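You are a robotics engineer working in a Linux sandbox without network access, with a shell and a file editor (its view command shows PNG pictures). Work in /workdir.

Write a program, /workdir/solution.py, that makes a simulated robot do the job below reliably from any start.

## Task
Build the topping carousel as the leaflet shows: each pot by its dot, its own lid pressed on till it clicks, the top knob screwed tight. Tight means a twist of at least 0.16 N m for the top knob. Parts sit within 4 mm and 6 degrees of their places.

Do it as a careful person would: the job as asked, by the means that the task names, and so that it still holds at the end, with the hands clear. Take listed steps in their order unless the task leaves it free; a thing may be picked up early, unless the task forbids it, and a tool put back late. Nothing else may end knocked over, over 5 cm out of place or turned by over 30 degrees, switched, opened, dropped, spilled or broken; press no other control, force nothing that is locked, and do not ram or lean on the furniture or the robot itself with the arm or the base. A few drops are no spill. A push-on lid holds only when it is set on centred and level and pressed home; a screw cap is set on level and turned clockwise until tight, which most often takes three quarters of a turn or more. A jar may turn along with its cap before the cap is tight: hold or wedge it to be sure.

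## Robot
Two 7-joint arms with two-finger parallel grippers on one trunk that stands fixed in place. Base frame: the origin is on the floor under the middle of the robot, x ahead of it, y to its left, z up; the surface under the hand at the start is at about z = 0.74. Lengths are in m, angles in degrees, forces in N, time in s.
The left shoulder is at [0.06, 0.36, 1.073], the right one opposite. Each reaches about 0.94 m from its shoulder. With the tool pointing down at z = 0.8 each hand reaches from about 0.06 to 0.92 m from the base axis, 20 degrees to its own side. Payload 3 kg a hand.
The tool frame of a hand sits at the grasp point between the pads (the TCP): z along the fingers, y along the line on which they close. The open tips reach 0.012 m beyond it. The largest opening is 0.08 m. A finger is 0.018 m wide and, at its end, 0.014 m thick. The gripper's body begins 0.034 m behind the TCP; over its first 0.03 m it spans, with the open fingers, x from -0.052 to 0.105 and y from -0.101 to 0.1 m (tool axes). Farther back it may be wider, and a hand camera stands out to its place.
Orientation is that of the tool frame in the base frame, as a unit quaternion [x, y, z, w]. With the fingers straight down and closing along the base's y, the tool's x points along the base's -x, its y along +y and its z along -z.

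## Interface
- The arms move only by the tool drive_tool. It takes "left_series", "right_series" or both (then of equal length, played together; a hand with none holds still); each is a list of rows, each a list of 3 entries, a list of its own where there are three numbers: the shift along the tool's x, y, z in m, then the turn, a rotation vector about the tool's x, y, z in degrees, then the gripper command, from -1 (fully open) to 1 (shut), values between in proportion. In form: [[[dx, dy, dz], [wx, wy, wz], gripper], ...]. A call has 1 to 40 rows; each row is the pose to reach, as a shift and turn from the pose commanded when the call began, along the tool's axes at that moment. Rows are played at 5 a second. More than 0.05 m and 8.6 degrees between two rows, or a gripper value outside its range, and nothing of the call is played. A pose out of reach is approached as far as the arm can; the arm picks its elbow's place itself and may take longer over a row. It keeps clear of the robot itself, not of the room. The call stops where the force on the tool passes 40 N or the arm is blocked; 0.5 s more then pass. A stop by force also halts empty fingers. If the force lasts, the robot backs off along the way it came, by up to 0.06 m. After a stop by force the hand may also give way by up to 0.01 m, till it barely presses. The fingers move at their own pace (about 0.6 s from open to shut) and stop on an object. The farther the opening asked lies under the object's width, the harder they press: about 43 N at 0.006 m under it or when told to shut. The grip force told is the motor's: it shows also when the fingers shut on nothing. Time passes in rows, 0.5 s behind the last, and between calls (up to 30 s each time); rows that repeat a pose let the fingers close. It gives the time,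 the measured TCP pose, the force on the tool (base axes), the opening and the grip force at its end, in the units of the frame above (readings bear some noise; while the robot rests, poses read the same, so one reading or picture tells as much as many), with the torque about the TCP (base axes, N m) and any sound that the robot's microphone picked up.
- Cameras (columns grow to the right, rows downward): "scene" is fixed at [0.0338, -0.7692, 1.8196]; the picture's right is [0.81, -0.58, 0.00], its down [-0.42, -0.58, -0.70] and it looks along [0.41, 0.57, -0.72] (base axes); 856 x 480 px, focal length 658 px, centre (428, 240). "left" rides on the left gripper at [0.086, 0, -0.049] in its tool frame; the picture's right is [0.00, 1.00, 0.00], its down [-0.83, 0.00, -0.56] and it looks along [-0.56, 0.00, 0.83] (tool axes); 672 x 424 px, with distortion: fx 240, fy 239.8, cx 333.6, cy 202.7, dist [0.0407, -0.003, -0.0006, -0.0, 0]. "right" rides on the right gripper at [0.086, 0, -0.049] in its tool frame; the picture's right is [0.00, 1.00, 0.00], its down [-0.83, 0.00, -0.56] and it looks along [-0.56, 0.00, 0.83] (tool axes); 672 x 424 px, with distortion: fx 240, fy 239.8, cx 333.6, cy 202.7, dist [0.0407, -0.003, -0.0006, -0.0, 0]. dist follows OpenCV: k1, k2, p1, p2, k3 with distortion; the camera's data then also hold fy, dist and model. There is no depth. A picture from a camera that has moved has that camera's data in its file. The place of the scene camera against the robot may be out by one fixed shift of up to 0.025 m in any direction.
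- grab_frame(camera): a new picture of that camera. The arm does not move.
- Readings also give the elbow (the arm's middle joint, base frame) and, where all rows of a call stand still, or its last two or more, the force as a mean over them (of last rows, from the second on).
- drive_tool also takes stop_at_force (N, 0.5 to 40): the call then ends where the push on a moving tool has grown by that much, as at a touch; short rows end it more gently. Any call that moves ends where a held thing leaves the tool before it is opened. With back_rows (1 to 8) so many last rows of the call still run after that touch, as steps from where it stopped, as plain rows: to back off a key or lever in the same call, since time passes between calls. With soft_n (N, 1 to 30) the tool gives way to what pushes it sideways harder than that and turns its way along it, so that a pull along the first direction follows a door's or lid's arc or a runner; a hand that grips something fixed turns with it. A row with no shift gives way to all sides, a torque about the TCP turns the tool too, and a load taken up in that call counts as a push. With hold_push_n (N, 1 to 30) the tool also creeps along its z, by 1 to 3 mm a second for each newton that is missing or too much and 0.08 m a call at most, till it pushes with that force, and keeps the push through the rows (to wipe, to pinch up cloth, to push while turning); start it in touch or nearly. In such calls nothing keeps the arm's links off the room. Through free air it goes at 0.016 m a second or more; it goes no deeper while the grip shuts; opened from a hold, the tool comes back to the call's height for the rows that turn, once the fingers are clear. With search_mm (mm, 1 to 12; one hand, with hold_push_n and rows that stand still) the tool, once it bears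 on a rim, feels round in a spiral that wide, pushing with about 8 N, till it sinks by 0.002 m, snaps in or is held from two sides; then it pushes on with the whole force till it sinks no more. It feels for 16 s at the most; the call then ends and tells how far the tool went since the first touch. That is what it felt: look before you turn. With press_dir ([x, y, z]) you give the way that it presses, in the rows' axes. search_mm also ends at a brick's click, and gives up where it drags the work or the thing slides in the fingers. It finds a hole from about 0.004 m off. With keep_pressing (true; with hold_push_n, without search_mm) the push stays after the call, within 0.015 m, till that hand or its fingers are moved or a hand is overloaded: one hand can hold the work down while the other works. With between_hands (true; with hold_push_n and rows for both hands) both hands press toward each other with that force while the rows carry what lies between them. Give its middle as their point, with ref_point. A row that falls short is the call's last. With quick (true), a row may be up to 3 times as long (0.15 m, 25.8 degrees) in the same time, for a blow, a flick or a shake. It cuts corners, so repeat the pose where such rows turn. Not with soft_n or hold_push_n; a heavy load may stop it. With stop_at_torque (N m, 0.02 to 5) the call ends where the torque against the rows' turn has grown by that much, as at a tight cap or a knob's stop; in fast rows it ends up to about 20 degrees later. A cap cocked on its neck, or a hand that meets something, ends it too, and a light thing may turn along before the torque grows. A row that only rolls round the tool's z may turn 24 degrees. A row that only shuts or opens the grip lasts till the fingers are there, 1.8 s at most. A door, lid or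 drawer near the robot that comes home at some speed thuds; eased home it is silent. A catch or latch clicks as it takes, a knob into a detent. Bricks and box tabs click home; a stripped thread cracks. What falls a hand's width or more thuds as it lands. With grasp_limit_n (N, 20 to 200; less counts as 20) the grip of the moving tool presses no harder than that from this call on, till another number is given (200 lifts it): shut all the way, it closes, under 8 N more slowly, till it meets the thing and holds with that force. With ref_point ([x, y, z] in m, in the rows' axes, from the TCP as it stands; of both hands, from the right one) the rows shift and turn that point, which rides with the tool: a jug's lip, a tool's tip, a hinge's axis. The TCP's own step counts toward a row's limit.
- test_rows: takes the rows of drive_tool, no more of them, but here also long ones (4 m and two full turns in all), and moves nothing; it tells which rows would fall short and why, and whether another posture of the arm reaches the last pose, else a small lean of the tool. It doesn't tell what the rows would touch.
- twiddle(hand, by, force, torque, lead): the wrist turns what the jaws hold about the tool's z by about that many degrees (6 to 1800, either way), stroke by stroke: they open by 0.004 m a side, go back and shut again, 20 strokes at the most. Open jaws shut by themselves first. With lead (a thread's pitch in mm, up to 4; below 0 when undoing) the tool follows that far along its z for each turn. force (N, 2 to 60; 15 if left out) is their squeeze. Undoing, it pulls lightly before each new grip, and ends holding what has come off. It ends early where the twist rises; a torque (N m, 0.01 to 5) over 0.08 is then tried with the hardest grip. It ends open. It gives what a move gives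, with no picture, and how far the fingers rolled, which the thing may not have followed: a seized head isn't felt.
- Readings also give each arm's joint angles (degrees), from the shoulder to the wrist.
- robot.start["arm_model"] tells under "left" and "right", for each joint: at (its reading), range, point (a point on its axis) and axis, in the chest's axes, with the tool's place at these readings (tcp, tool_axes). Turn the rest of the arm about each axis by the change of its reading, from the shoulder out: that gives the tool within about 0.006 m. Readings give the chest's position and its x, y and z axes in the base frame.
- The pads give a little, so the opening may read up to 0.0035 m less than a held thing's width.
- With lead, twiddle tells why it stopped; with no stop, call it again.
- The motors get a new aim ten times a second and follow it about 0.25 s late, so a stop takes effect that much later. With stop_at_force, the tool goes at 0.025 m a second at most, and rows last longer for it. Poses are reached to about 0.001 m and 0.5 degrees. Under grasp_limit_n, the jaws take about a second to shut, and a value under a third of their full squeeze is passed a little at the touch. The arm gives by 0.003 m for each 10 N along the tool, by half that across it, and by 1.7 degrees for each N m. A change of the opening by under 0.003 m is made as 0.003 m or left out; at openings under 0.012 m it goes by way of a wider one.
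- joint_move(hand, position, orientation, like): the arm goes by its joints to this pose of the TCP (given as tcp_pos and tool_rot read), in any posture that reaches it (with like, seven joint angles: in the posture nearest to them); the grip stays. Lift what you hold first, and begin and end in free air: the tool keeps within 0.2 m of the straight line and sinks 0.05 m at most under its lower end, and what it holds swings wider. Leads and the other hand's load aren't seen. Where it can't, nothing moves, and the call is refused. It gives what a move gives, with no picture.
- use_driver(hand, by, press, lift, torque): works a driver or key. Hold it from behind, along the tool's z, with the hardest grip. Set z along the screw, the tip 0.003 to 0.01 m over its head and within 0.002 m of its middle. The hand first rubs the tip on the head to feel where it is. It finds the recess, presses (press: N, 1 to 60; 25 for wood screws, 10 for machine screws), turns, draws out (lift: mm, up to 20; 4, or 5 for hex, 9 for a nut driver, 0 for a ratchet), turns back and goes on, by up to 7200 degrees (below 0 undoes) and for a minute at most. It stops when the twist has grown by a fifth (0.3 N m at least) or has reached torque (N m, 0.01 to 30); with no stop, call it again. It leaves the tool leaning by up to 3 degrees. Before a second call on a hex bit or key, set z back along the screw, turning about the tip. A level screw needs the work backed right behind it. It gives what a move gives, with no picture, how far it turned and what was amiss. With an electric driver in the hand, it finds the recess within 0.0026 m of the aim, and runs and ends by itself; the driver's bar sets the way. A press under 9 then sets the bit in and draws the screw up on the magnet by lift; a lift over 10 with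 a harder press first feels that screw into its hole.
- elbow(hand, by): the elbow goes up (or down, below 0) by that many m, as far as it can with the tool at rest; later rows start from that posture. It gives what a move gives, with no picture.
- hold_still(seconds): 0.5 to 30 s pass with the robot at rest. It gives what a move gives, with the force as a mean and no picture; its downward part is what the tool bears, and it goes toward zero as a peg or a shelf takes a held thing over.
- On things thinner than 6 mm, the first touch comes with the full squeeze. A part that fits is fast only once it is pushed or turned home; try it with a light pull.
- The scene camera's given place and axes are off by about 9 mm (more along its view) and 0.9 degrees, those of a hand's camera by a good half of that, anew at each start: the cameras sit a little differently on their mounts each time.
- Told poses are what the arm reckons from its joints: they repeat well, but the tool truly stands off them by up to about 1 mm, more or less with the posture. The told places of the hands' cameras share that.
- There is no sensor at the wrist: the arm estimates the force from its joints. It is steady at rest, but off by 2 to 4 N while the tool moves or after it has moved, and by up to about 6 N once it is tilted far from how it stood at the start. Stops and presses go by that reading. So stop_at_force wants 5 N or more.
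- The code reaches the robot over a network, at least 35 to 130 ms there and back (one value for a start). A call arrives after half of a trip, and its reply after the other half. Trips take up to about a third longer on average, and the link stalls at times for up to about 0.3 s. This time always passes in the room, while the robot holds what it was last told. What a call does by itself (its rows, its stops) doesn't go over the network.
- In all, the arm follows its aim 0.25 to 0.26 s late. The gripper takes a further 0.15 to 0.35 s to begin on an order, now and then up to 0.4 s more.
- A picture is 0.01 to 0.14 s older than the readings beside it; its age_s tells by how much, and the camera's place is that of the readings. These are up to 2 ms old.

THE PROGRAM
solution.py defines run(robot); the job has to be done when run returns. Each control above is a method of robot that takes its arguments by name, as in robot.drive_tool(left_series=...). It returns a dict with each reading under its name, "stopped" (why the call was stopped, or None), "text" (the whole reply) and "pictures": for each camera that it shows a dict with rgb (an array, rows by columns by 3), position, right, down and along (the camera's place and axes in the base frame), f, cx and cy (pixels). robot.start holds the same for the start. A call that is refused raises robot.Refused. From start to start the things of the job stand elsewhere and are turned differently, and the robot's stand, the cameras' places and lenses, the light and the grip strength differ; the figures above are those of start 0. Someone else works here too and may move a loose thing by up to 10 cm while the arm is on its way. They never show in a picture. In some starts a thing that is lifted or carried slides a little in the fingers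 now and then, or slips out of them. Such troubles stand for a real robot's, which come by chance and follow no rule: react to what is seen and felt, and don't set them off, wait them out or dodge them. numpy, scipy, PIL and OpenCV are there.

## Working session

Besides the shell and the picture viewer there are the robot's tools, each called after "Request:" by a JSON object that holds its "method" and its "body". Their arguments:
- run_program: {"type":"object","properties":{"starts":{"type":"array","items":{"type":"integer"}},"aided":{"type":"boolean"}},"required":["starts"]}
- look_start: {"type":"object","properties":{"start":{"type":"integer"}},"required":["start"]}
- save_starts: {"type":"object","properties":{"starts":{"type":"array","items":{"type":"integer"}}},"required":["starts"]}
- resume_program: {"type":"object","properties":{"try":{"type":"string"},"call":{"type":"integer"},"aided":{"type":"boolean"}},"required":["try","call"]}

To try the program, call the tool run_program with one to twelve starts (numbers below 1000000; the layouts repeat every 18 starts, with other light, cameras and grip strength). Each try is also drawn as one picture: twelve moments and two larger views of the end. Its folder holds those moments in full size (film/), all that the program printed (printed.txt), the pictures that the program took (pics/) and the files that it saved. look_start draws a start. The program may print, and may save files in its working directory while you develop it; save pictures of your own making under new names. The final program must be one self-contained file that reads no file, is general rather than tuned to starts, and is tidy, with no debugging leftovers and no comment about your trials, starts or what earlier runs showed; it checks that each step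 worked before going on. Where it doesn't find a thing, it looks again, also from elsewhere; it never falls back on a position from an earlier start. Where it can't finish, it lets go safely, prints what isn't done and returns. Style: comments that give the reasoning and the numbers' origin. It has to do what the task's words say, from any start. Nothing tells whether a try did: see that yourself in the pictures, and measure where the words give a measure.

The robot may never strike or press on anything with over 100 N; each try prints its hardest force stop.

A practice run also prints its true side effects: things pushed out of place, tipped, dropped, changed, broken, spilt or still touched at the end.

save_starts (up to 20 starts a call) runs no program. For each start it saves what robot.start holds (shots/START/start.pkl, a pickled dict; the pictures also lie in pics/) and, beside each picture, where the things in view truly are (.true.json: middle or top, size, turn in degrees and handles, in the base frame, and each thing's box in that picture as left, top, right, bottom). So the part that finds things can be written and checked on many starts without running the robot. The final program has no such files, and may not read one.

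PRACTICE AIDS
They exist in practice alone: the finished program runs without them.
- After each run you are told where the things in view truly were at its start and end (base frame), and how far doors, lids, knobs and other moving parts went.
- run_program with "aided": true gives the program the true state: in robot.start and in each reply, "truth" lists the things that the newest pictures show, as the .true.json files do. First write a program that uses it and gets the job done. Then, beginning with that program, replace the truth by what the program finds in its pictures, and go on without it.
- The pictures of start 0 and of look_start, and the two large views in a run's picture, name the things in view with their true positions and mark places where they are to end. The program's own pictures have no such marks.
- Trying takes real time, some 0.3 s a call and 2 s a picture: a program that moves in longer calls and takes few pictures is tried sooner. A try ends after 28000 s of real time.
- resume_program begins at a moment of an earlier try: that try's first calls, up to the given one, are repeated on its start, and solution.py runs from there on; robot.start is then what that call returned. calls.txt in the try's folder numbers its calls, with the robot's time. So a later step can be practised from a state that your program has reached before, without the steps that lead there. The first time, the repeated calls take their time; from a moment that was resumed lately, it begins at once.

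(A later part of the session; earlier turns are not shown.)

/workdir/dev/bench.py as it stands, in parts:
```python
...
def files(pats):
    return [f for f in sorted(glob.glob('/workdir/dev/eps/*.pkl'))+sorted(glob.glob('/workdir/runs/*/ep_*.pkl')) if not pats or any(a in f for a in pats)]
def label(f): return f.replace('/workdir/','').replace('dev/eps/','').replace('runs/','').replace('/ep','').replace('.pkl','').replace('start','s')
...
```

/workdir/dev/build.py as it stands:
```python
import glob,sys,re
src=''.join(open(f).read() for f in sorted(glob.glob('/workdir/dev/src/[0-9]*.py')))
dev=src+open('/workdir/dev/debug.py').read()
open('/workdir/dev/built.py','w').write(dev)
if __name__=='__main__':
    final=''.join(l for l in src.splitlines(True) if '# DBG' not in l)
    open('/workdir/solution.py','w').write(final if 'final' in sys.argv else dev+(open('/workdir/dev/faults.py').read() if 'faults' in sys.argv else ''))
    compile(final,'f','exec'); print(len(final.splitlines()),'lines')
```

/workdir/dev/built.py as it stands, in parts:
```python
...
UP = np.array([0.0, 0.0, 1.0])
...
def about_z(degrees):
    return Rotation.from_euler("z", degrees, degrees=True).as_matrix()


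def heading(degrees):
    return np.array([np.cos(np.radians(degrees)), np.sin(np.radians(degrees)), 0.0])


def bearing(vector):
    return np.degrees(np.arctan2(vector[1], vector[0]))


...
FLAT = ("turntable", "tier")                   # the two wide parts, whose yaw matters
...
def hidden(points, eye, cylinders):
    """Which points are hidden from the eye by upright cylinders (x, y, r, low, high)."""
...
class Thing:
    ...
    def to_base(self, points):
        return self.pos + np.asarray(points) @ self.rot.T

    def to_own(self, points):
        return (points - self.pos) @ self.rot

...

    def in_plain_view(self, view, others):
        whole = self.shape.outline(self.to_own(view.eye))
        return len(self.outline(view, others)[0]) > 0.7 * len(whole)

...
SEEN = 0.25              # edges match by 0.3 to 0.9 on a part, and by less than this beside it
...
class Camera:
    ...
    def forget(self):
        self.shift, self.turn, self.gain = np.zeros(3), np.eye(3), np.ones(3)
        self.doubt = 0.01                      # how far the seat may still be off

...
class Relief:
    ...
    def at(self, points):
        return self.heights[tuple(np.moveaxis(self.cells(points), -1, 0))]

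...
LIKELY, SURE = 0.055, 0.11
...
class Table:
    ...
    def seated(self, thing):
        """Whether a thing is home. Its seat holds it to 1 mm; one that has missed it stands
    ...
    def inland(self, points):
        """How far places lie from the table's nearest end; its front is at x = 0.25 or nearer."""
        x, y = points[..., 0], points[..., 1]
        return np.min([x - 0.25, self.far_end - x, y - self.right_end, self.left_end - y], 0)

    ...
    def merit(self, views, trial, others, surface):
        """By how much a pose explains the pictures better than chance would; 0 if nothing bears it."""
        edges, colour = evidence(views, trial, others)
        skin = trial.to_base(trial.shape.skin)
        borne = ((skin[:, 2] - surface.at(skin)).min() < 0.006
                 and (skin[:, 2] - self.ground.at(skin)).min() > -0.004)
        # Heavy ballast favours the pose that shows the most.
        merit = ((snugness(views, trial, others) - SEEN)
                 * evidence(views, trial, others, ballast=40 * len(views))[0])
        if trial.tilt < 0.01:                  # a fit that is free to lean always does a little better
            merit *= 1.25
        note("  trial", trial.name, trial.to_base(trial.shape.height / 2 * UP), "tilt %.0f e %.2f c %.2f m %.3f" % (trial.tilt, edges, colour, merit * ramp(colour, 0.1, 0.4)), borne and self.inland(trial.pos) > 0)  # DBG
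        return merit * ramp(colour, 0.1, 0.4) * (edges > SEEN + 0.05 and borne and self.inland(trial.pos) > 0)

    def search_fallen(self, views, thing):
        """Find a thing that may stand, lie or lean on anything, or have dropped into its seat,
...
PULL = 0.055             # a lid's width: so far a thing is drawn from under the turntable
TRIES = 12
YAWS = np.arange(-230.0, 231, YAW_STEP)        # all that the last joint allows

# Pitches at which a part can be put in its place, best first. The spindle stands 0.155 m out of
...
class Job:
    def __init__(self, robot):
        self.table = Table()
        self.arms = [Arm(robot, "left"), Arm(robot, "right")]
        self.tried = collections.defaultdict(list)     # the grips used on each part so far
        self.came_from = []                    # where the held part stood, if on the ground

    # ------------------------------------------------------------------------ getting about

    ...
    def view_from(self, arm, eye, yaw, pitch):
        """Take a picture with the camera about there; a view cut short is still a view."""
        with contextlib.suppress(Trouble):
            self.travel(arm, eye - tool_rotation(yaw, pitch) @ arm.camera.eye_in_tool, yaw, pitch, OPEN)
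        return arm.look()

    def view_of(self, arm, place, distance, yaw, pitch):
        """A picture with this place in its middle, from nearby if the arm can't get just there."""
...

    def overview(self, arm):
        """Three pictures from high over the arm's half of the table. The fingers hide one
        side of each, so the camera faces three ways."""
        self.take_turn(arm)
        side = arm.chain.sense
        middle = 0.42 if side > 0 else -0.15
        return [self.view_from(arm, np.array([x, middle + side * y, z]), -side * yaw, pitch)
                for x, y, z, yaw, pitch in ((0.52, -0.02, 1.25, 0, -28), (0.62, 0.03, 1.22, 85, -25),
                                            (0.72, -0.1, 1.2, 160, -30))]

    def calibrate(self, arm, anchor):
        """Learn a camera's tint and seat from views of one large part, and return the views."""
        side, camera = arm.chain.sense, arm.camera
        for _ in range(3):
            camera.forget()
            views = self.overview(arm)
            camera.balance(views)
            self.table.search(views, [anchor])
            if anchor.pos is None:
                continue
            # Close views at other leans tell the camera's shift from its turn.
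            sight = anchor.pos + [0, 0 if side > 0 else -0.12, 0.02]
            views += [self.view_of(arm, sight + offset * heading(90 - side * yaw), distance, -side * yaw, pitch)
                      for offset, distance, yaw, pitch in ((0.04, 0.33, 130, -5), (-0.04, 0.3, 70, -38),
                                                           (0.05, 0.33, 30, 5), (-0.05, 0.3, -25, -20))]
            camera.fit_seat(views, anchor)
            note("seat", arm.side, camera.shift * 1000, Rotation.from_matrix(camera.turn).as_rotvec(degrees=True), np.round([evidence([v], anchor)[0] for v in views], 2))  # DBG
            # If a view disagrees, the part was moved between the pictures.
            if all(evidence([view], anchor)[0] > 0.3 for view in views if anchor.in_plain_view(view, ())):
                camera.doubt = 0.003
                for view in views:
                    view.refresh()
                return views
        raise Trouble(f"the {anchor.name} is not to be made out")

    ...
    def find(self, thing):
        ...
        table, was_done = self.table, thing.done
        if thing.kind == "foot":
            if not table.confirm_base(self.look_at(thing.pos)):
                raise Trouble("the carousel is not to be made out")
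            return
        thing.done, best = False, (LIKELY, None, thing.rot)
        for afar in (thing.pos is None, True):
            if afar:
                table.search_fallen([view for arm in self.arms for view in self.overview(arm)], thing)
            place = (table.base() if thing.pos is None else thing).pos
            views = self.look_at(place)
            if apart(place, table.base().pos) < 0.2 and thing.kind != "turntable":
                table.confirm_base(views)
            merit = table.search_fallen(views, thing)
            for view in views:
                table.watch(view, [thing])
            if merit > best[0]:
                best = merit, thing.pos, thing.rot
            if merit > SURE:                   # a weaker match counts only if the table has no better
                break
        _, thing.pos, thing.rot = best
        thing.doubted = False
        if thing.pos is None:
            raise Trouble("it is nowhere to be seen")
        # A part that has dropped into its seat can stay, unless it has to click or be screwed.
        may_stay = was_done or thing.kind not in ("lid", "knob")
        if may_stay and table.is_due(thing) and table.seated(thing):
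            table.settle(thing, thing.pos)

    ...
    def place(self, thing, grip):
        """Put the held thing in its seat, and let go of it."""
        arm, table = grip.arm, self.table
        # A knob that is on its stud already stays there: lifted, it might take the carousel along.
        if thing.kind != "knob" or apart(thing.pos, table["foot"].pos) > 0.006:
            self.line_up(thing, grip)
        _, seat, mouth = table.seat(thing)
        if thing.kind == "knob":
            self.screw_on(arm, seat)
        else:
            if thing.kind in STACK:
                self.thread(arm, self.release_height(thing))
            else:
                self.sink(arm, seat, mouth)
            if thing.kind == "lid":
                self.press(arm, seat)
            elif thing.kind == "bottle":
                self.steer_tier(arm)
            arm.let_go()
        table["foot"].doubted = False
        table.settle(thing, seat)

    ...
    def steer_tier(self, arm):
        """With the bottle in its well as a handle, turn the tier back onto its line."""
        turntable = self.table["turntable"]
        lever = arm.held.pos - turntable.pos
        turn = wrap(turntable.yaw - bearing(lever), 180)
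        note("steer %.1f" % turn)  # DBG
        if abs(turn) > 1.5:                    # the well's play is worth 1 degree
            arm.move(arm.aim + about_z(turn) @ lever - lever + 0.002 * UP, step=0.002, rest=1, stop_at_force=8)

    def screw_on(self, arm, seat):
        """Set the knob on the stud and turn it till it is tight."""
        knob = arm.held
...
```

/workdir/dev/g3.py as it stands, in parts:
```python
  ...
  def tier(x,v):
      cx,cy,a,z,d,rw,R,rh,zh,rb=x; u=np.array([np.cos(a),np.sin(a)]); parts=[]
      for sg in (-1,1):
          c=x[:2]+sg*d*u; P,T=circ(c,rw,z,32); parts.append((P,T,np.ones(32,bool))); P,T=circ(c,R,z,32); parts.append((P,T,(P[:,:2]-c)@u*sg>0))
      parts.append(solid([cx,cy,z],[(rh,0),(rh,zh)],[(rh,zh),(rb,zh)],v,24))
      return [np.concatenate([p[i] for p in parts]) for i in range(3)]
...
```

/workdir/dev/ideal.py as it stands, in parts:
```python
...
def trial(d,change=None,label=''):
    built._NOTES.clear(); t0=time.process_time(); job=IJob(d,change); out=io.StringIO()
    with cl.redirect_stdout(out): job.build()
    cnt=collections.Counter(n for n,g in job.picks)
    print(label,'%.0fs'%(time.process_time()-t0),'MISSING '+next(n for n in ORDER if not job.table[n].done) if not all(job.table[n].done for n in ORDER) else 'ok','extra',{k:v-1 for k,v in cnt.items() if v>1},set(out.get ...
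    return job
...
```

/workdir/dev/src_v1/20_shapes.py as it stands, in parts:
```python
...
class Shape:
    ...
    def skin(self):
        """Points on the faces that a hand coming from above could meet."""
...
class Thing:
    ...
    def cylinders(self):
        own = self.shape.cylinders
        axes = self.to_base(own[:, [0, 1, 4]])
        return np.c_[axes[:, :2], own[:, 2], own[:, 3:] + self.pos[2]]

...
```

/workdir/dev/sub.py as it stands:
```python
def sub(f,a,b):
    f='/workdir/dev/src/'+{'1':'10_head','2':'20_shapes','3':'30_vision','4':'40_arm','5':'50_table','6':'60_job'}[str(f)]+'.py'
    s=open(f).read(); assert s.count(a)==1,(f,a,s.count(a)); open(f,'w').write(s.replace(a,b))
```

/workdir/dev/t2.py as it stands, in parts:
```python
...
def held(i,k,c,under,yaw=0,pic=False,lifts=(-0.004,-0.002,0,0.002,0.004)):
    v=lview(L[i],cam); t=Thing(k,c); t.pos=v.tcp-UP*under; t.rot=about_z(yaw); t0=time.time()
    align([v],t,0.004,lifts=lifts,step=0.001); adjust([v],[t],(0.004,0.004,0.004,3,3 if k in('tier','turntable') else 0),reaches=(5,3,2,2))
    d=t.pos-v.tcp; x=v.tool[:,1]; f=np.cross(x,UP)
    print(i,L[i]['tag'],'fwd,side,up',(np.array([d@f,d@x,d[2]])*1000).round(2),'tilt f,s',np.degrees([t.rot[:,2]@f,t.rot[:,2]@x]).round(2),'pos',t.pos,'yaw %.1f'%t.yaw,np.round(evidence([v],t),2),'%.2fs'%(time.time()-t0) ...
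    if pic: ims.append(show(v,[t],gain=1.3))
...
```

```bash
cd /workdir/dev; cat > /tmp/e.py <<'E'
import sys; sys.path.insert(0,'/workdir/dev')
from sub import sub
sub(2,'''    def in_plain_view(self, view, others):
''','''    def pierces(self, other):
        """Whether its axis, short of either end, goes through the other thing's underside."""
        ends = other.to_own(self.to_base(np.outer([0.004, self.shape.height - 0.004], UP)))
        sole = other.shape.cylinders[other.shape.cylinders[:, 3] == 0]
        return hidden(ends[:1], ends[1], np.c_[sole[:, :4], np.full(len(sole), 0.002)])[0]

    def in_plain_view(self, view, others):
''')
sub(5,'''        """By how much a pose explains the pictures better than chance would; 0 if nothing bears it."""
''','''        """By how much a pose explains the pictures better than chance would; 0 if the thing
        can't rest like that."""
''')
sub(5,'''                 and (skin[:, 2] - self.ground.at(skin)).min() > -0.004)
''','''                 and (skin[:, 2] - self.ground.at(skin)).min() > -0.004
                 and self.inland(trial.pos) > 0
                 and not any(trial.pierces(other) for other in others if other.kind in FLAT))
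''')
sub(5,'''borne and self.inland(trial.pos) > 0)  # DBG''','''borne)  # DBG''')
sub(5,'''(edges > SEEN + 0.05 and borne and self.inland(trial.pos) > 0)''','''(edges > SEEN + 0.05 and borne)''')
sub(6,'''            if merit > SURE:                   # a weaker match counts only if the table has no better
                break
''','''            # A weak match counts only if it is where the thing was put, or if the table has no better.
            if merit > SURE or merit > LIKELY and was_done and table.seated(thing):
                break
''')
sub(6,'''TRIES = 12
''','''TRIES = 12
VIEW_TURNS = (0, -25, 15)                      # each new look over the table faces a little elsewhere
''')
sub(6,'''        self.came_from = []                    # where the held part stood, if on the ground
''','''        self.came_from = []                    # where the held part stood, if on the ground
        self.view_turns = itertools.cycle(VIEW_TURNS)
''')
sub(6,'''    def overview(self, arm):
''','''    def overview(self, arm, turn):
''')
sub(6,'''        return [self.view_from(arm, np.array([x, middle + side * y, z]), -side * yaw, pitch)
''','''        return [self.view_from(arm, np.array([x, middle + side * y, z]), -side * (yaw + turn), pitch)
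''')
sub(6,'''        for _ in range(3):
            camera.forget()
            views = self.overview(arm)
''','''        for turn in VIEW_TURNS:
            camera.forget()
            views = self.overview(arm, turn)
''')
sub(6,'''            views += [self.view_of(arm, sight + offset * heading(90 - side * yaw), distance, -side * yaw, pitch)
                      for offset, distance, yaw, pitch in ((0.04, 0.33, 130, -5), (-0.04, 0.3, 70, -38),
                                                           (0.05, 0.33, 30, 5), (-0.05, 0.3, -25, -20))]
''','''            for offset, distance, yaw, pitch in ((0.04, 0.33, 130, -5), (-0.04, 0.3, 70, -38),
                                                 (0.05, 0.33, 30, 5), (-0.05, 0.3, -25, -20)):
                yaw = -side * (yaw + turn)
                views.append(self.view_of(arm, sight + offset * heading(90 + yaw), distance, yaw, pitch))
''')
sub(6,'''                table.search_fallen([view for arm in self.arms for view in self.overview(arm)], thing)
''','''                turn = next(self.view_turns)
                table.search_fallen([view for arm in self.arms for view in self.overview(arm, turn)], thing)
''')
sub(6,'''            elif thing.kind == "bottle":
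                self.steer_tier(arm)
''','''            elif thing.kind == "bottle":
                self.steer_tier(arm)
                seat = table.seat(thing)[1]
''')
sub(6,'''        turntable = self.table["turntable"]
        lever = arm.held.pos - turntable.pos
''','''        turntable, tier = self.table["turntable"], self.table["tier"]
        lever = arm.held.pos - turntable.pos
''')
sub(6,'''step=0.002, rest=1, stop_at_force=8)

    def screw_on''','''step=0.002, rest=1, stop_at_force=8)
            tier.rot = about_z(bearing(arm.held.pos - turntable.pos) - bearing(lever)) @ tier.rot

    def screw_on''')
E
python3 /tmp/e.py; python3 build.py; cat bench.py | head -50; ls eps | wc -l
```

```text
2021 lines
"""Offline check of the search for fallen things, on the kept episodes."""
from lib import *
import gzip,re
_R={}
def load(f):
    st=pickle.load(gzip.open(f,'rb')); st.setdefault('run',os.path.basename(os.path.dirname(f)))
    if st['run'] not in _R: _R.clear(); _R[st['run']]=Replay('/workdir/runs/'+st['run'])
    R=_R[st['run']]; tb=Table()
    for t,(p,r,d) in zip(tb.things,st['things']): t.pos,t.rot,t.done=p,r,d
    for k,v in st['table'].items(): setattr(tb,k,Relief(v) if isinstance(v,np.ndarray) and v.ndim==2 else v)
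    views=[]
    for call,cd,w in st['views']:
        cam=Camera.__new__(Camera); cam.__dict__.update(cd); views.append(View(R.picture(call),cam,w))
    tr=None
    for call,_,_ in st['views']:
        for t in R.calls[call][2].get('truth') or []:
            if tname(t['name'])==st['name']: tr=t
    return st,tb,views,tr
def tname(n):
    if n in NAMES: return NAMES[n]
    return {'top knob':'knob'}.get(n,n)
def files(pats):
    return [f for f in sorted(glob.glob('/workdir/dev/eps/*.pkl'))+sorted(glob.glob('/workdir/runs/*/ep_*.pkl')) if not pats or any(a in f for a in pats)]
def label(f): return f.replace('/workdir/','').replace('dev/eps/','').replace('runs/','').replace('/ep','').replace('.pkl','').replace('start','s')
def one(f):
    st,tb,views,tr=load(f); th=tb[st['name']]; p,r=st['old']
    o=th.put(p,r) if p is not None else None
    built._NOTES.clear(); t0=time.process_time(); tb.search_fallen(views,th); dt=time.process_time()-t0
    ref=(np.array(tr['centre']),tr['tilt'],'T') if tr else (o.to_base([0,0,o.shape.height/2]),round(o.tilt),'o') if o else None
    m=[l for l in built._NOTES if 'fallen' in l]
    if th.pos is None: res='none'
    else:
        c=th.to_base([0,0,th.shape.height/2]); res='err %3.0f tilt %3.0f m %s'%(np.linalg.norm(c-ref[0])*1000 if ref else -1,th.tilt,m[-1].split()[-1])
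    best={True:(0,''),False:(0,'')}
    for l in built._NOTES:
        g=re.search(r'trial .*\[(.*)\] tilt (\d+) e (\S+) c (\S+) m (\S+) (\w+)',l)
        if g and ref and g[6]=='True':
            ok=np.linalg.norm(np.array(g[1].split(),float)-ref[0])<0.008
            best[bool(ok)]=max(best[bool(ok)],(float(g[5]),'e %s c %s m %s'%(g[3],g[4],g[5])+('' if ok else ' at %s'%np.round(np.array(g[1].split(),float),2))))
    res+=' | true '+best[True][1]+' | false '+best[False][1]
    return '%-14s %-12s ref %s %3s %s | %s | %.0fs'%(label(f),th.name,np.round(ref[0],3) if ref else None,ref and ref[1],ref and ref[2],res,dt)
if __name__=='__main__':
    import multiprocessing as mp
    with mp.Pool(2) as P:
        for l in P.imap(one,files(sys.argv[1:]),chunksize=2): print(l,flush=True)
44
```

```bash
cd /workdir/dev; export OMP_NUM_THREADS=1; timeout 560 python3 bench.py 040_ 039_ 038_ 2>&1 | cut -c1-190
```

```text
038_s51_163    yellow lid   ref [ 0.598 -0.257  0.75 ]   0 o | err   0 tilt   0 m 0.362 | true e 0.90 c 0.83 m 0.362 | false e 0.18 c 0.25 m 0.002 at [0.58 0.14 0.81] | 2s
038_s52_330    knob         ref [0.593 0.286 0.894] 166 o | err   0 tilt 166 m 0.181 | true e 0.68 c 0.94 m 0.181 | false e 0.17 c 0.33 m 0.006 at [0.6  0.25 0.91] | 5s
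038_s52_352    knob         ref [0.593 0.287 0.894] 166 o | err   0 tilt 166 m 0.177 | true e 0.63 c 0.89 m 0.177 | false e 0.31 c 0.95 m 0.030 at [0.6  0.29 0.9 ] | 5s
038_s52_361    knob         ref [0.593 0.287 0.894] 166 o | err   0 tilt 166 m 0.173 | true e 0.61 c 0.92 m 0.173 | false e 0.17 c 0.25 m 0.004 at [0.59 0.22 0.91] | 6s
038_s52_370    knob         ref [0.593 0.286 0.894] 165 o | err   0 tilt 165 m 0.185 | true e 0.64 c 0.93 m 0.185 | false e 0.18 c 0.25 m 0.004 at [0.59 0.22 0.91] | 6s
038_s52_379    knob         ref [0.593 0.286 0.894] 165 o | err   0 tilt 165 m 0.167 | true e 0.61 c 0.90 m 0.167 | false e 0.16 c 0.26 m 0.003 at [0.59 0.22 0.91] | 6s
038_s52_388    knob         ref [0.593 0.287 0.894] 166 o | err   0 tilt 166 m 0.174 | true e 0.61 c 0.94 m 0.174 | false e 0.16 c 0.26 m 0.003 at [0.59 0.22 0.91] | 5s
038_s52_397    knob         ref [0.593 0.287 0.894] 166 o | err   0 tilt 166 m 0.175 | true e 0.63 c 0.93 m 0.175 | false e 0.31 c 0.95 m 0.031 at [0.59 0.29 0.9 ] | 6s
038_s52_406    knob         ref [0.593 0.286 0.894] 165 o | err   0 tilt 165 m 0.171 | true e 0.60 c 0.93 m 0.171 | false e 0.15 c 0.25 m 0.002 at [0.59 0.22 0.91] | 6s
038_s52_415    knob         ref [0.593 0.287 0.894] 166 o | err   0 tilt 166 m 0.177 | true e 0.62 c 0.92 m 0.177 | false e 0.17 c 0.23 m 0.003 at [0.59 0.22 0.91] | 5s
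038_s52_424    knob         ref [0.593 0.286 0.894] 165 o | err   0 tilt 165 m 0.160 | true e 0.60 c 0.94 m 0.160 | false e 0.15 c 0.26 m 0.003 at [0.59 0.22 0.91] | 6s
038_s53_049    ring         ref [0.747 0.703 0.75 ]   0 T | err   1 tilt   0 m 0.205 | true e 0.66 c 0.79 m 0.205 | false e 0.10 c 0.00 m 0.000 at [0.68 0.28 0.77] | 2s
039_s57_325    green bottle ref [0.857 0.034 0.785]   0 T | err   1 tilt   0 m 0.243 | true e 0.62 c 0.83 m 0.243 | false  | 9s
039_s57_342    green bottle ref [0.858 0.033 0.785]   0 T | err   2 tilt   0 m 0.253 | true e 0.64 c 0.85 m 0.253 | false e 0.23 c 0.46 m 0.020 at [0.87 0.03 0.77] | 13s
040_s57_284    tier         ref [0.766 0.378 0.759]   0 T | err   1 tilt   0 m 0.589 | true e 0.89 c 0.96 m 0.589 | false e 0.26 c 0.88 m 0.024 at [0.76 0.32 0.76] | 13s
040_s57_344    green bottle ref [0.62  0.085 0.923]   3 T | err   1 tilt   0 m 0.109 | true e 0.53 c 0.86 m 0.109 | false e 0.21 c 0.40 m 0.017 at [0.64 0.09 0.91] | 80s
040_s57_363    green bottle ref [0.62  0.085 0.923]   3 T | err   2 tilt   0 m 0.160 | true e 0.59 c 0.97 m 0.160 | false e 0.26 c 0.82 m 0.029 at [0.62 0.1  0.92] | 15s
040_s57_372    green bottle ref [0.62  0.085 0.923]   3 T | err   1 tilt   0 m 0.094 | true e 0.53 c 0.85 m 0.094 | false e 0.22 c 0.49 m 0.020 at [0.6  0.08 0.91] | 77s
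040_s57_383    green bottle ref [0.62  0.085 0.923]   3 T | err   1 tilt   0 m 0.113 | true e 0.52 c 0.85 m 0.113 | false e 0.19 c 0.43 m 0.011 at [0.64 0.09 0.91] | 14s
040_s59_345    red bottle   ref [0.616 0.379 0.925]   0 T | err   1 tilt   0 m 0.237 | true e 0.65 c 0.94 m 0.237 | false e 0.15 c 0.46 m 0.006 at [0.62 0.37 0.92] | 16s
040_s61_196    orange lid   ref [0.572 0.055 0.751]   0 o | err   0 tilt   0 m 0.356 | true e 0.89 c 0.94 m 0.356 | false e 0.20 c 0.00 m -0.000 at [0.6  0.43 0.82] | 3s
040_s61_334    knob         ref [0.383 0.572 0.754]   0 o | err   0 tilt   0 m 0.242 | true e 0.60 c 0.65 m 0.242 | false e 0.12 c 0.34 m 0.002 at [0.6  0.34 0.91] | 5s
040_s62_136    white pot    ref [0.777 0.183 0.765]  84 T | err   1 tilt  89 m 0.182 | true e 0.59 c 0.52 m 0.182 | false  | 8s
040_s62_153    white pot    ref [0.418 0.149 0.761]   0 T | err   0 tilt   0 m 0.250 | true e 0.68 c 0.95 m 0.250 | false  | 9s
040_s62_293    red lid      ref [0.619 0.003 0.751]   0 T | err   1 tilt   0 m 0.359 | true e 0.88 c 0.96 m 0.359 | false e 0.45 c 0.00 m 0.000 at [0.68 0.22 0.8 ] | 4s
040_s63_131    green pot    ref [ 0.514 -0.031  0.765]   0 T | err   1 tilt   0 m 0.225 | true e 0.71 c 0.95 m 0.225 | false e 0.42 c 0.94 m 0.083 at [ 0.52 -0.02  0.77] | 10s
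```

Request:
{"method": "run_program", "body": {"starts": [60,64,65,66,67,68], "aided": true}}

```text
start 60: the program ran to its end; ended at 1045 s after 365 calls; force stops 0; side effects: none; picture: runs/041_start60/film.png
truly, at the start (base frame, m): marble foot middle [0.668, 0.275, 0.829], turned 17.0 degrees; bearing ring middle [0.814, 0.694, 0.75], turned -92.0 degrees; turntable middle [0.649, 0.56, 0.764], turned -92.0 degrees; salsa pot middle [0.653, 0.006, 0.765], turned -90.0 degrees; sour cream pot middle [0.778, 0.1, 0.765], turned 150.0 degrees; guacamole pot middle [0.571, 0.088, 0.765], turned -90.0 degrees; cheese dip pot middle [0.735, 0.006, 0.765], turned -90.0 degrees; pickled onion pot middle [0.653, 0.088, 0.765], turned -90.0 degrees; sweet corn pot middle [0.571, 0.006, 0.765], turned -90.0 degrees; spacer column middle [0.605, 0.83, 0.77], turned -86.0 degrees; bottle tier middle [0.815, 0.536, 0.759], turned -92.0 degrees; red sauce bottle middle [0.631, -0.139, 0.789], turned -178.0 degrees; green sauce bottle middle [0.871, 0.212, 0.785], turned -59.0 degrees; red lid middle [0.571, -0.158, 0.751], turned -90.0 degrees; white lid middle [0.653, -0.076, 0.751], turned -90.0 degrees; green lid middle [0.814, -0.161, 0.751], turned 98.0 degrees
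truly, at the end (base frame, m): turntable middle [0.668, 0.275, 0.796], turned -91.0 degrees; salsa pot middle [0.666, 0.189, 0.802], turned -112.0 degrees; sour cream pot middle [0.743, 0.229, 0.802], turned 145.0 degrees; guacamole pot middle [0.743, 0.317, 0.802], turned -93.0 degrees; pickled onion pot middle [0.594, 0.32, 0.802], turned -160.0 degrees; sweet corn pot middle [0.593, 0.234, 0.802], turned -95.0 degrees; bottle tier middle [0.668, 0.275, 0.89], turned -92.0 degrees; red sauce bottle middle [0.67, 0.328, 0.925], turned -178.0 degrees; green sauce bottle middle [0.666, 0.22, 0.925], turned -50.0 degrees; red lid middle [0.666, 0.189, 0.82], turned -130.0 degrees; white lid middle [0.743, 0.229, 0.82], turned -129.0 degrees; green lid middle [0.743, 0.317, 0.82], turned -148.0 degrees; orange lid middle [0.669, 0.361, 0.82], turned -139.0 degrees; purple lid middle [0.594, 0.32, 0.82], turned 169.0 degrees; yellow lid middle [0.593, 0.234, 0.82], turned 7.0 degrees; top knob middle [0.668, 0.275, 0.921], turned 82.0 degrees
ring: it slipped out of the fingers
white pot: it slipped out of the fingers
The carousel is built.

start 64: the program ran to its end; ended at 1074 s after 363 calls; force stops 0; side effects: none; picture: runs/041_start64/film.png
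truly, at the start (base frame, m): marble foot middle [0.644, 0.281, 0.829], turned -107.0 degrees; bearing ring middle [0.716, 0.816, 0.746], turned 51.0 degrees; turntable middle [0.654, 0.547, 0.764], turned -90.0 degrees; salsa pot middle [0.661, 0.009, 0.765], turned -89.0 degrees; sour cream pot middle [0.755, 0.1, 0.765], turned -137.0 degrees; cheese dip pot middle [0.743, 0.01, 0.765], turned -89.0 degrees; pickled onion pot middle [0.66, 0.091, 0.765], turned -89.0 degrees; sweet corn pot middle [0.579, 0.008, 0.765], turned -89.0 degrees; spacer column middle [0.814, 0.778, 0.77], turned 143.0 degrees; bottle tier middle [0.821, 0.528, 0.759], turned -90.0 degrees; red sauce bottle middle [0.599, 0.087, 0.789], turned -1.0 degrees; green sauce bottle middle [0.587, -0.155, 0.789], turned 149.0 degrees; red lid middle [0.551, -0.296, 0.747], turned 118.0 degrees; white lid middle [0.661, -0.073, 0.751], turned -89.0 degrees; green lid middle [0.744, -0.154, 0.751], turned -89.0 degrees; orange lid middle [0.579, -0.074, 0.751], turned -89.0 degrees
truly, at the end (base frame, m): turntable middle [0.644, 0.281, 0.796], turned -94.0 degrees; salsa pot middle [0.638, 0.195, 0.802], turned 27.0 degrees; sour cream pot middle [0.715, 0.233, 0.802], turned -140.0 degrees; guacamole pot middle [0.721, 0.319, 0.802], turned 102.0 degrees; cheese dip pot middle [0.649, 0.367, 0.802], turned -63.0 degrees; pickled onion pot middle [0.572, 0.329, 0.802], turned -53.0 degrees; sweet corn pot middle [0.566, 0.242, 0.802], turned -93.0 degrees; bottle tier middle [0.644, 0.281, 0.89], turned -94.0 degrees; red sauce bottle middle [0.648, 0.336, 0.925], turned -1.0 degrees; green sauce bottle middle [0.64, 0.227, 0.925], turned 179.0 degrees; red lid middle [0.638, 0.195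, 0.82], turned 114.0 degrees; white lid middle [0.715, 0.233, 0.82], turned -88.0 degrees; green lid middle [0.721, 0.319, 0.82], turned -89.0 degrees; orange lid middle [0.649, 0.367, 0.82], turned 159.0 degrees; purple lid middle [0.572, 0.329, 0.82], turned -90.0 degrees; yellow lid middle [0.566, 0.242, 0.82], turned 104.0 degrees
The carousel is built.

start 65: the program ran to its end; ended at 998 s after 340 calls; force stops 0; side effects: none; picture: runs/041_start65/film.png
truly, at the start (base frame, m): marble foot middle [0.661, 0.179, 0.829], turned 125.0 degrees; bearing ring middle [0.55, 0.691, 0.746], turned -165.0 degrees; turntable middle [0.606, 0.458, 0.764], turned -90.0 degrees; salsa pot middle [0.603, -0.094, 0.765], turned -90.0 degrees; sour cream pot middle [0.71, -0.021, 0.765], turned 115.0 degrees; guacamole pot middle [0.393, 0.013, 0.761], turned 4.0 degrees; cheese dip pot middle [0.685, -0.094, 0.765], turned -90.0 degrees; pickled onion pot middle [0.603, -0.012, 0.765], turned -90.0 degrees; sweet corn pot middle [0.521, -0.094, 0.765], turned -90.0 degrees; spacer column middle [0.736, 0.721, 0.77], turned 151.0 degrees; bottle tier middle [0.773, 0.44, 0.759], turned -90.0 degrees; red sauce bottle middle [0.772, -0.252, 0.789], turned -176.0 degrees; green sauce bottle middle [0.913, -0.091, 0.785], turned -47.0 degrees; red lid middle [0.51, -0.356, 0.747], turned -81.0 degrees; white lid middle [0.603, -0.176, 0.751], turned -90.0 degrees; green lid middle [0.693, -0.261, 0.751], turned 59.0 degrees
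truly, at the end (base frame, m): turntable middle [0.661, 0.18, 0.796], turned -95.0 degrees; salsa pot middle [0.654, 0.094, 0.802], turned -95.0 degrees; sour cream pot middle [0.732, 0.13, 0.802], turned 110.0 degrees; cheese dip pot middle [0.669, 0.265, 0.802], turned -64.0 degrees; sweet corn pot middle [0.583, 0.143, 0.802], turned -35.0 degrees; spacer column middle [0.661, 0.179, 0.846], turned 153.0 degrees; bottle tier middle [0.661, 0.179, 0.89], turned -95.0 degrees; red sauce bottle middle [0.667, 0.233, 0.925], turned -176.0 degrees; green sauce bottle middle [0.656, 0.125, 0.925], turned 3.0 degrees; red lid middle [0.654, 0.094, 0.82], turned -81.0 degrees; white lid middle [0.732, 0.13, 0.82], turned -89.0 degrees; green lid middle [0.739, 0.217, 0.82], turned 79.0 degrees; orange lid middle [0.669, 0.265, 0.82], turned -50.0 degrees; purple lid middle [0.591, 0.23, 0.82], turned -92.0 degrees; yellow lid middle [0.583, 0.143, 0.82], turned 11.0 degrees; top knob middle [0.661, 0.179, 0.921], turned -90.0 degrees
The carousel is built.

start 66: the program ran to its end; ended at 1432 s after 478 calls; force stops 0; side effects: none; picture: runs/041_start66/film.png
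truly, at the start (base frame, m): marble foot middle [0.587, 0.178, 0.829], turned 41.0 degrees; bearing ring middle [0.766, 0.598, 0.75], turned -90.0 degrees; turntable middle [0.606, 0.458, 0.764], turned -90.0 degrees; salsa pot middle [0.603, -0.094, 0.765], turned -90.0 degrees; sour cream pot middle [0.683, -0.003, 0.765], turned 94.0 degrees; guacamole pot middle [0.384, 0.034, 0.761], turned -133.0 degrees; cheese dip pot middle [0.685, -0.094, 0.765], turned -90.0 degrees; pickled onion pot middle [0.603, -0.012, 0.765], turned -90.0 degrees; sweet corn pot middle [0.521, -0.094, 0.765], turned -90.0 degrees; spacer column middle [0.563, 0.679, 0.77], turned -155.0 degrees; bottle tier middle [0.773, 0.44, 0.759], turned -90.0 degrees; red sauce bottle middle [0.75, 0.009, 0.789], turned -167.0 degrees; green sauce bottle middle [0.891, -0.057, 0.785], turned -25.0 degrees; red lid middle [0.437, -0.268, 0.747], turned 44.0 degrees; white lid middle [0.603, -0.176, 0.751], turned -90.0 degrees; green lid middle [0.778, -0.376, 0.747], turned 139.0 degrees
truly, at the end (base frame, m): turntable middle [0.587, 0.179, 0.796], turned -91.0 degrees; salsa pot middle [0.585, 0.091, 0.802], turned -95.0 degrees; sour cream pot middle [0.661, 0.135, 0.802], turned 132.0 degrees; guacamole pot middle [0.662, 0.221, 0.802], turned -102.0 degrees; cheese dip pot middle [0.588, 0.265, 0.802], turned 140.0 degrees; pickled onion pot middle [0.513, 0.223, 0.802], turned -90.0 degrees; sweet corn pot middle [0.511, 0.137, 0.802], turned -32.0 degrees; spacer column middle [0.587, 0.178, 0.846], turned -156.0 degrees; bottle tier middle [0.587, 0.178, 0.89], turned -90.0 degrees; red sauce bottle middle [0.586, 0.232, 0.925], turned -171.0 degrees; green sauce bottle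 middle [0.586, 0.123, 0.925], turned 35.0 degrees; red lid middle [0.585, 0.091, 0.82], turned 74.0 degrees; white lid middle [0.661, 0.135, 0.82], turned -44.0 degrees; green lid middle [0.662, 0.221, 0.82], turned -120.0 degrees; orange lid middle [0.588, 0.265, 0.82], turned -52.0 degrees; purple lid middle [0.513, 0.223, 0.82], turned -92.0 degrees
green pot: it slipped out of the fingers
white pot: it slipped out of the fingers
yellow lid: something has been moved
green lid: the hand met something on the way down
white lid: something has been moved
The carousel is built.

start 67: the program ran to its end; ended at 1046 s after 368 calls; force stops 0; side effects: none; picture: runs/041_start67/film.png
truly, at the start (base frame, m): marble foot middle [0.657, 0.184, 0.829], turned -70.0 degrees; bearing ring middle [0.816, 0.598, 0.75], turned -90.0 degrees; turntable middle [0.656, 0.458, 0.764], turned -90.0 degrees; salsa pot middle [0.653, -0.094, 0.765], turned -90.0 degrees; sour cream pot middle [0.746, 0.003, 0.765], turned -117.0 degrees; guacamole pot middle [0.382, 0.069, 0.761], turned -45.0 degrees; cheese dip pot middle [0.735, -0.094, 0.765], turned -90.0 degrees; pickled onion pot middle [0.653, -0.012, 0.765], turned -90.0 degrees; sweet corn pot middle [0.571, -0.094, 0.765], turned -90.0 degrees; spacer column middle [0.414, 0.531, 0.77], turned -12.0 degrees; bottle tier middle [0.823, 0.44, 0.759], turned -90.0 degrees; red sauce bottle middle [0.572, -0.027, 0.789], turned -161.0 degrees; green sauce bottle middle [0.811, -0.07, 0.789], turned 123.0 degrees; red lid middle [0.437, -0.359, 0.747], turned 178.0 degrees; white lid middle [0.653, -0.176, 0.751], turned -90.0 degrees; green lid middle [0.809, -0.248, 0.751], turned -90.0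 degrees
truly, at the end (base frame, m): turntable middle [0.657, 0.184, 0.796], turned -93.0 degrees; salsa pot middle [0.652, 0.098, 0.802], turned -94.0 degrees; sour cream pot middle [0.729, 0.138, 0.802], turned -121.0 degrees; guacamole pot middle [0.733, 0.225, 0.802], turned -49.0 degrees; cheese dip pot middle [0.661, 0.27, 0.802], turned 138.0 degrees; pickled onion pot middle [0.584, 0.231, 0.802], turned -173.0 degrees; sweet corn pot middle [0.579, 0.145, 0.802], turned 57.0 degrees; bottle tier middle [0.657, 0.183, 0.89], turned -93.0 degrees; red sauce bottle middle [0.66, 0.238, 0.925], turned -161.0 degrees; green sauce bottle middle [0.654, 0.13, 0.925], turned 123.0 degrees; red lid middle [0.652, 0.098, 0.82], turned 178.0 degrees; white lid middle [0.729, 0.138, 0.82], turned 1.0 degrees; green lid middle [0.733, 0.225, 0.82], turned -87.0 degrees; orange lid middle [0.661, 0.27, 0.82], turned -39.0 degrees; purple lid middle [0.584, 0.231, 0.82], turned -131.0 degrees; yellow lid middle [0.579, 0.145, 0.82], turned -118.0 degrees
The carousel is built.

start 68: the program ran to its end; ended at 1035 s after 368 calls; force stops 0; side effects: none; picture: runs/041_start68/film.png
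truly, at the start (base frame, m): marble foot middle [0.614, 0.236, 0.829], turned 166.0 degrees; bearing ring middle [0.573, 0.791, 0.746], turned -99.0 degrees; turntable middle [0.606, 0.508, 0.764], turned -90.0 degrees; salsa pot middle [0.603, -0.044, 0.765], turned -90.0 degrees; sour cream pot middle [0.752, 0.032, 0.765], turned -86.0 degrees; guacamole pot middle [0.521, 0.038, 0.765], turned -90.0 degrees; cheese dip pot middle [0.685, -0.044, 0.765], turned -90.0 degrees; pickled onion pot middle [0.603, 0.038, 0.765], turned -90.0 degrees; sweet corn pot middle [0.521, -0.044, 0.765], turned -90.0 degrees; spacer column middle [0.403, 0.654, 0.77], turned -84.0 degrees; bottle tier middle [0.773, 0.49, 0.759], turned -90.0 degrees; red sauce bottle middle [0.876, 0.215, 0.785], turned -106.0 degrees; green sauce bottle middle [0.849, 0.013, 0.785], turned 129.0 degrees; red lid middle [0.51, -0.216, 0.751], turned 77.0 degrees; white lid middle [0.603, -0.126, 0.751], turned -90.0 degrees; green lid middle [0.761, -0.319, 0.747], turned 31.0 degrees
truly, at the end (base frame, m): turntable middle [0.614, 0.236, 0.796], turned -94.0 degrees; salsa pot middle [0.607, 0.15, 0.802], turned -96.0 degrees; sour cream pot middle [0.684, 0.187, 0.802], turned -109.0 degrees; guacamole pot middle [0.692, 0.274, 0.802], turned -94.0 degrees; cheese dip pot middle [0.62, 0.322, 0.802], turned -65.0 degrees; pickled onion pot middle [0.543, 0.285, 0.802], turned -94.0 degrees; sweet corn pot middle [0.536, 0.199, 0.802], turned -37.0 degrees; spacer column middle [0.613, 0.235, 0.846], turned -85.0 degrees; bottle tier middle [0.614, 0.236, 0.89], turned -96.0 degrees; red sauce bottle middle [0.619, 0.289, 0.925], turned 124.0 degrees; green sauce bottle middle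 [0.609, 0.181, 0.925], turned 150.0 degrees; red lid middle [0.607, 0.15, 0.82], turned 108.0 degrees; white lid middle [0.684, 0.187, 0.82], turned -88.0 degrees; green lid middle [0.692, 0.274, 0.82], turned 31.0 degrees; orange lid middle [0.62, 0.322, 0.82], turned -37.0 degrees; purple lid middle [0.543, 0.285, 0.82], turned -89.0 degrees
tier: it slipped out of the fingers
The carousel is built.
```

```bash
cd /workdir; grep -v "route\|trial\| mv \|straighten\|dots\|confirm" runs/041_start66/notes.txt | sed -n '30,175p' | cut -c1-150
```

```text
 36   76.3 ===== ring advance
 36   76.3 grip ring None
 36   76.3 grip ring (2.0, 'left', -20.0, 0.0, 1.0, -20.0)
 36   76.3 grip ring (0.03, 'left', 0.0, -40.0, 0.0, 0.0)
 36   76.3 grip ring (3.79, 'left', -140.0, -20.0, 0.4, -10.0)
 48  129.8 ===== ring advance
 48  129.8 grip ring (0.02, 'left', 0.0, -40.0, 0.0, 0.0)
 56  146.2 in hand ring [ 0.3 -0.  -2.2] lean -3.0 e 0.72
 63  162.2 SEATED ring [ 0.6  0.1 -1.7] tilt 0.0 turn 0.0
 63  162.2 ===== turntable advance
 63  162.2 grip turntable (0.0, 'left', -130.0, -40.0, 0.0, -130.0)
 71  180.7 in hand turntable [ 0.1  0.7 -0.5] lean -0.1 e 0.82
 78  197.7 SEATED turntable [ 0.   0.  -0.9] tilt 0.0 turn 0.0
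 78  197.7 ===== yellow pot advance
 78  197.7 grip yellow pot (0.65, 'left', -40.0, 0.0, 0.0, 20.0)
 86  215.3 in hand yellow pot [ 1.1  0.2 -0.4] lean -1.0 e 0.58
 91  224.6 SEATED yellow pot [-0.2  0.4 -0.8] tilt 0.3 turn 0.0
 91  224.6 ===== purple pot advance
 91  224.6 grip purple pot (0.55, 'left', -40.0, 0.0, 0.0, -40.0)
 99  241.5 in hand purple pot [ 1.4  0.4 -1.1] lean -0.1 e 0.60
104  250.8 SEATED purple pot [ 0.2 -0.4 -0.7] tilt 0.8 turn 0.0
104  250.8 ===== orange pot advance
104  250.8 grip orange pot (0.86, 'left', 40.0, 0.0, 0.0, -90.0)
113  273.6 in hand orange pot [ 0.4  0.8 -0.7] lean -0.3 e 0.56
118  283.3 SEATED orange pot [ 0.7 -0.8 -1. ] tilt 0.7 turn 0.0
118  283.3 ===== green pot advance
118  283.3 grip green pot (0.59, 'left', -150.0, 0.0, 0.0, -150.0)
126  299.1 TROUBLE green pot it slipped out of the fingers
128  302.5 ===== green pot find
128  302.5 find green pot
137  325.4 found green pot [ 0.5353 -0.0279  0.7434] 1.882e-16 0.5545
137  325.4 fallen green pot [ 0.5353 -0.0279  0.7434] [0. 0. 1.] tilt 0 m 0.206
137  325.4 SEATED green pot [-127.1 -248.3  -37.1] tilt 0.0 turn 0.0
137  325.4 ===== green pot advance
137  325.4 grip green pot (0.9, 'left', -200.0, 0.0, 0.0, -160.0)
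149  370.9 in hand green pot [ 0.2  0.7 -1.3] lean 0.7 e 0.59
154  380.2 SEATED green pot [-0.5  0.1 -1.5] tilt 1.2 turn 0.0
154  380.2 ===== white pot advance
154  380.2 grip white pot (2.56, 'right', 10.0, 15.0, 0.0, 120.0)
163  405.0 TROUBLE white pot it slipped out of the fingers
165  408.1 ===== white pot find
165  408.1 find white pot
172  427.7 found white pot [0.6763 0.06   0.7403] -2.426e-17 0.6006
172  427.7 fallen white pot [0.6763 0.06   0.7403] [ 0. -0.  1.] tilt 0 m 0.187
172  427.7 SEATED white pot [ 13.2 -73.8 -40.2] tilt 0.0 turn 0.0
172  427.7 ===== white pot advance
172  427.7 pull white pot 5.061 right 130 -20
184  475.5 ===== white pot find
184  475.5 find white pot
192  496.0 found white pot [0.71   0.0197 0.7409] 2.678e-17 0.5022
192  496.0 fallen white pot [0.71   0.0196 0.7402] [ 0. -0.  1.] tilt 0 m 0.182
192  496.0 doubt red bottle (np.float64(0.07998916245837216), np.float64(0.0))
192  496.0 doubt red bottle (np.float64(0.003790173171270385), np.float64(0.191163330078125))
192  496.0 doubt red bottle (np.float64(0.04238323429749446), np.float64(0.0))
192  496.0 SEATED white pot [  47.  -114.3  -40.3] tilt 0.0 turn 0.0
192  496.0 ===== red bottle find
192  496.0 find red bottle
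201  529.4 found red bottle [ 0.7616 -0.031   0.7446] 1.327e-16 0.4616
201  529.4 fallen red bottle [ 0.7618 -0.0307  0.745 ] [0. 0. 1.] tilt 0 m 0.233
201  529.4 doubt red pot (np.float64(-0.11202264102007725), np.float64(0.1486504532042004))
201  529.4 ===== red pot find
201  529.4 find red pot
210  577.7 found red pot [ 0.6071 -0.1235  0.7438] -9.887e-18 0.6308
210  577.7 fallen red pot [ 0.6071 -0.1235  0.7439] [ 0. -0.  1.] tilt 0 m 0.308
210  577.7 doubt purple lid (np.float64(-0.08285237768816786), np.float64(0.24482847213745118))
210  577.7 doubt purple lid (np.float64(-0.059858632667359336), np.float64(0.24))
210  577.7 ===== purple lid find
210  577.7 find purple lid
219  616.8 found purple lid [ 0.683  -0.2107  0.7429] 1.369e-16 0.5864
219  616.8 fallen purple lid [ 0.6833 -0.2107  0.7417] [ 0. -0.  1.] tilt 0 m 0.233
219  616.8 doubt orange lid (np.float64(0.006720466660392411), np.float64(0.2044663619995117))
219  616.8 doubt orange lid (np.float64(0.18555250751930258), np.float64(0.03481410980224609))
219  616.8 ===== orange lid find
219  616.8 find orange lid
228  645.6 found orange lid [ 0.5198 -0.1994  0.7424] 3.815e-17 0.6866
228  645.6 fallen orange lid [ 0.5198 -0.1994  0.7424] [0. 0. 1.] tilt 0 m 0.366
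228  645.6 ===== white pot advance
228  645.6 grip white pot (2.59, 'right', 100.0, 0.0, 0.0, 140.0)
236  667.5 in hand white pot [ 0.6 -0.  -4.8] lean 0.2 e 0.51
241  676.4 SEATED white pot [-0.5  1.5 -1.6] tilt 1.1 turn 0.0
241  676.4 ===== red pot advance
241  676.4 grip red pot (0.49, 'right', 90.0, 0.0, 0.0, 90.0)
249  691.2 in hand red pot [-0.   0.6 -1.4] lean 0.9 e 0.59
254  700.2 SEATED red pot [ 0.6  0.9 -0.6] tilt 1.1 turn 0.0
254  700.2 ===== yellow lid advance
254  700.2 grip yellow lid (0.53, 'right', 50.0, 0.0, 0.0, 40.0)
256  704.1 TROUBLE yellow lid something has been moved
258  707.5 ===== yellow lid find
258  707.5 find yellow lid
265  721.6 found yellow lid [ 0.5958 -0.287   0.7428] 6.964e-17 0.7118
265  721.6 fallen yellow lid [ 0.5958 -0.287   0.7428] [0. 0. 1.] tilt 0 m 0.368
265  721.6 ===== yellow lid advance
265  721.6 grip yellow lid (0.55, 'right', 0.0, 0.0, 0.0, 20.0)
268  732.8 face yellow lid eye 0.85 match 0.05
275  748.4 in hand yellow lid [ 0.3  0.8 -0.2] lean 1.2 e 0.51
281  762.1 SEATED yellow lid [ 0.7  0.5 -1.3] tilt 0.1 turn 0.0
281  762.1 ===== purple lid advance
281  762.1 grip purple lid (1.47, 'right', -40.0, 0.0, 0.0, -40.0)
283  766.9 face purple lid eye 0.85 match 0.02
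289  782.2 in hand purple lid [-0.9  0.4  0.2] lean 1.8 e 0.49
298  800.0 SEATED purple lid [ 1.7 -0.5 -1.6] tilt 1.0 turn 0.0
298  800.0 ===== orange lid advance
298  800.0 grip orange lid (0.92, 'left', -150.0, 0.0, 0.0, -100.0)
303  817.9 face orange lid eye 0.84 match 0.08
309  833.0 in hand orange lid [ 0.8  0.6 -1.9] lean 1.3 e 0.50
318  850.2 SEATED orange lid [-0.9  1.2 -1. ] tilt 1.6 turn 0.0
318  850.2 ===== green lid advance
318  850.2 grip green lid (5.71, 'right', 160.0, -15.0, 0.0, 210.0)
322  863.8 face green lid eye 0.92 match -0.13
325  869.0 TROUBLE green lid the hand met something on the way down
327  872.8 ===== green lid find
327  872.8 find green lid
334  890.4 found green lid [ 0.7778 -0.3763  0.7391] -1.473e-16 0.5869
334  890.4 fallen green lid [ 0.7778 -0.3763  0.7391] [ 0. -0.  1.] tilt 0 m 0.268
334  890.4 ===== green lid advance
334  890.4 grip green lid (5.53, 'right', 110.0, -15.0, 0.0, 210.0)
336  896.2 face green lid eye 0.92 match 0.03
342  911.9 in hand green lid [-0.5 -0.9 -2.1] lean 0.5 e 0.56
349  928.2 SEATED green lid [-1.5  0.6 -2. ] tilt 1.5 turn 0.0
349  928.2 ===== white lid advance
349  928.2 grip white lid (0.5, 'right', 140.0, 0.0, 0.0, 140.0)
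351  932.8 TROUBLE white lid something has been moved
353  936.1 ===== white lid find
353  936.1 find white lid
361  953.7 found white lid [ 0.6022 -0.2055  0.7432] -9.054e-18 0.7314
361  953.7 fallen white lid [ 0.6022 -0.2055  0.7432] [ 0. -0.  1.] tilt 0 m 0.381
361  953.7 ===== white lid advance
361  953.7 grip white lid (0.62, 'right', 90.0, 0.0, 0.0, 140.0)
363  961.0 face white lid eye 0.85 match -0.05
369  974.0 in hand white lid [-0.2 -0.1  0.2] lean 2.1 e 0.50
375  988.7 SEATED white lid [-2.6  0.2 -1.3] tilt 1.5 turn 0.0
375  988.7 ===== red lid advance
375  988.7 grip red lid (2.57, 'left', 10.0, 0.0, 0.0, 40.0)
379 1003.0 face red lid eye 0.84 match 0.05
385 1016.1 in hand red lid [-1.   0.1 -0.2] lean 1.6 e 0.53
391 1029.6 SEATED red lid [ 1.4 -0.3 -0.9] tilt 0.5 turn 0.0
391 1029.6 ===== spacer advance
391 1029.6 grip spacer (0.0, 'left', -120.0, -40.0, 0.0, -120.0)
401 1056.4 in hand spacer [ 0.2  0.9 -2.2] lean 0.7 e 0.56
408 1072.0 SEATED spacer [-0.1 -0.8 -3.2] tilt 0.0 turn 0.0
408 1072.0 ===== tier advance
408 1072.0 grip tier (0.0, 'left', -20.0, 0.0, 0.0, -21.2)
416 1090.9 in hand tier [-0.1  0.2 -0.4] lean -1.0 e 0.63
423 1103.5 SEATED tier [ 0.  -0.2 -0.6] tilt 0.0 turn -0.5
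423 1103.5 ===== knob advance
423 1103.5 grip knob (4.41, 'left', -130.0, 0.0, 0.0, -130.0)
```

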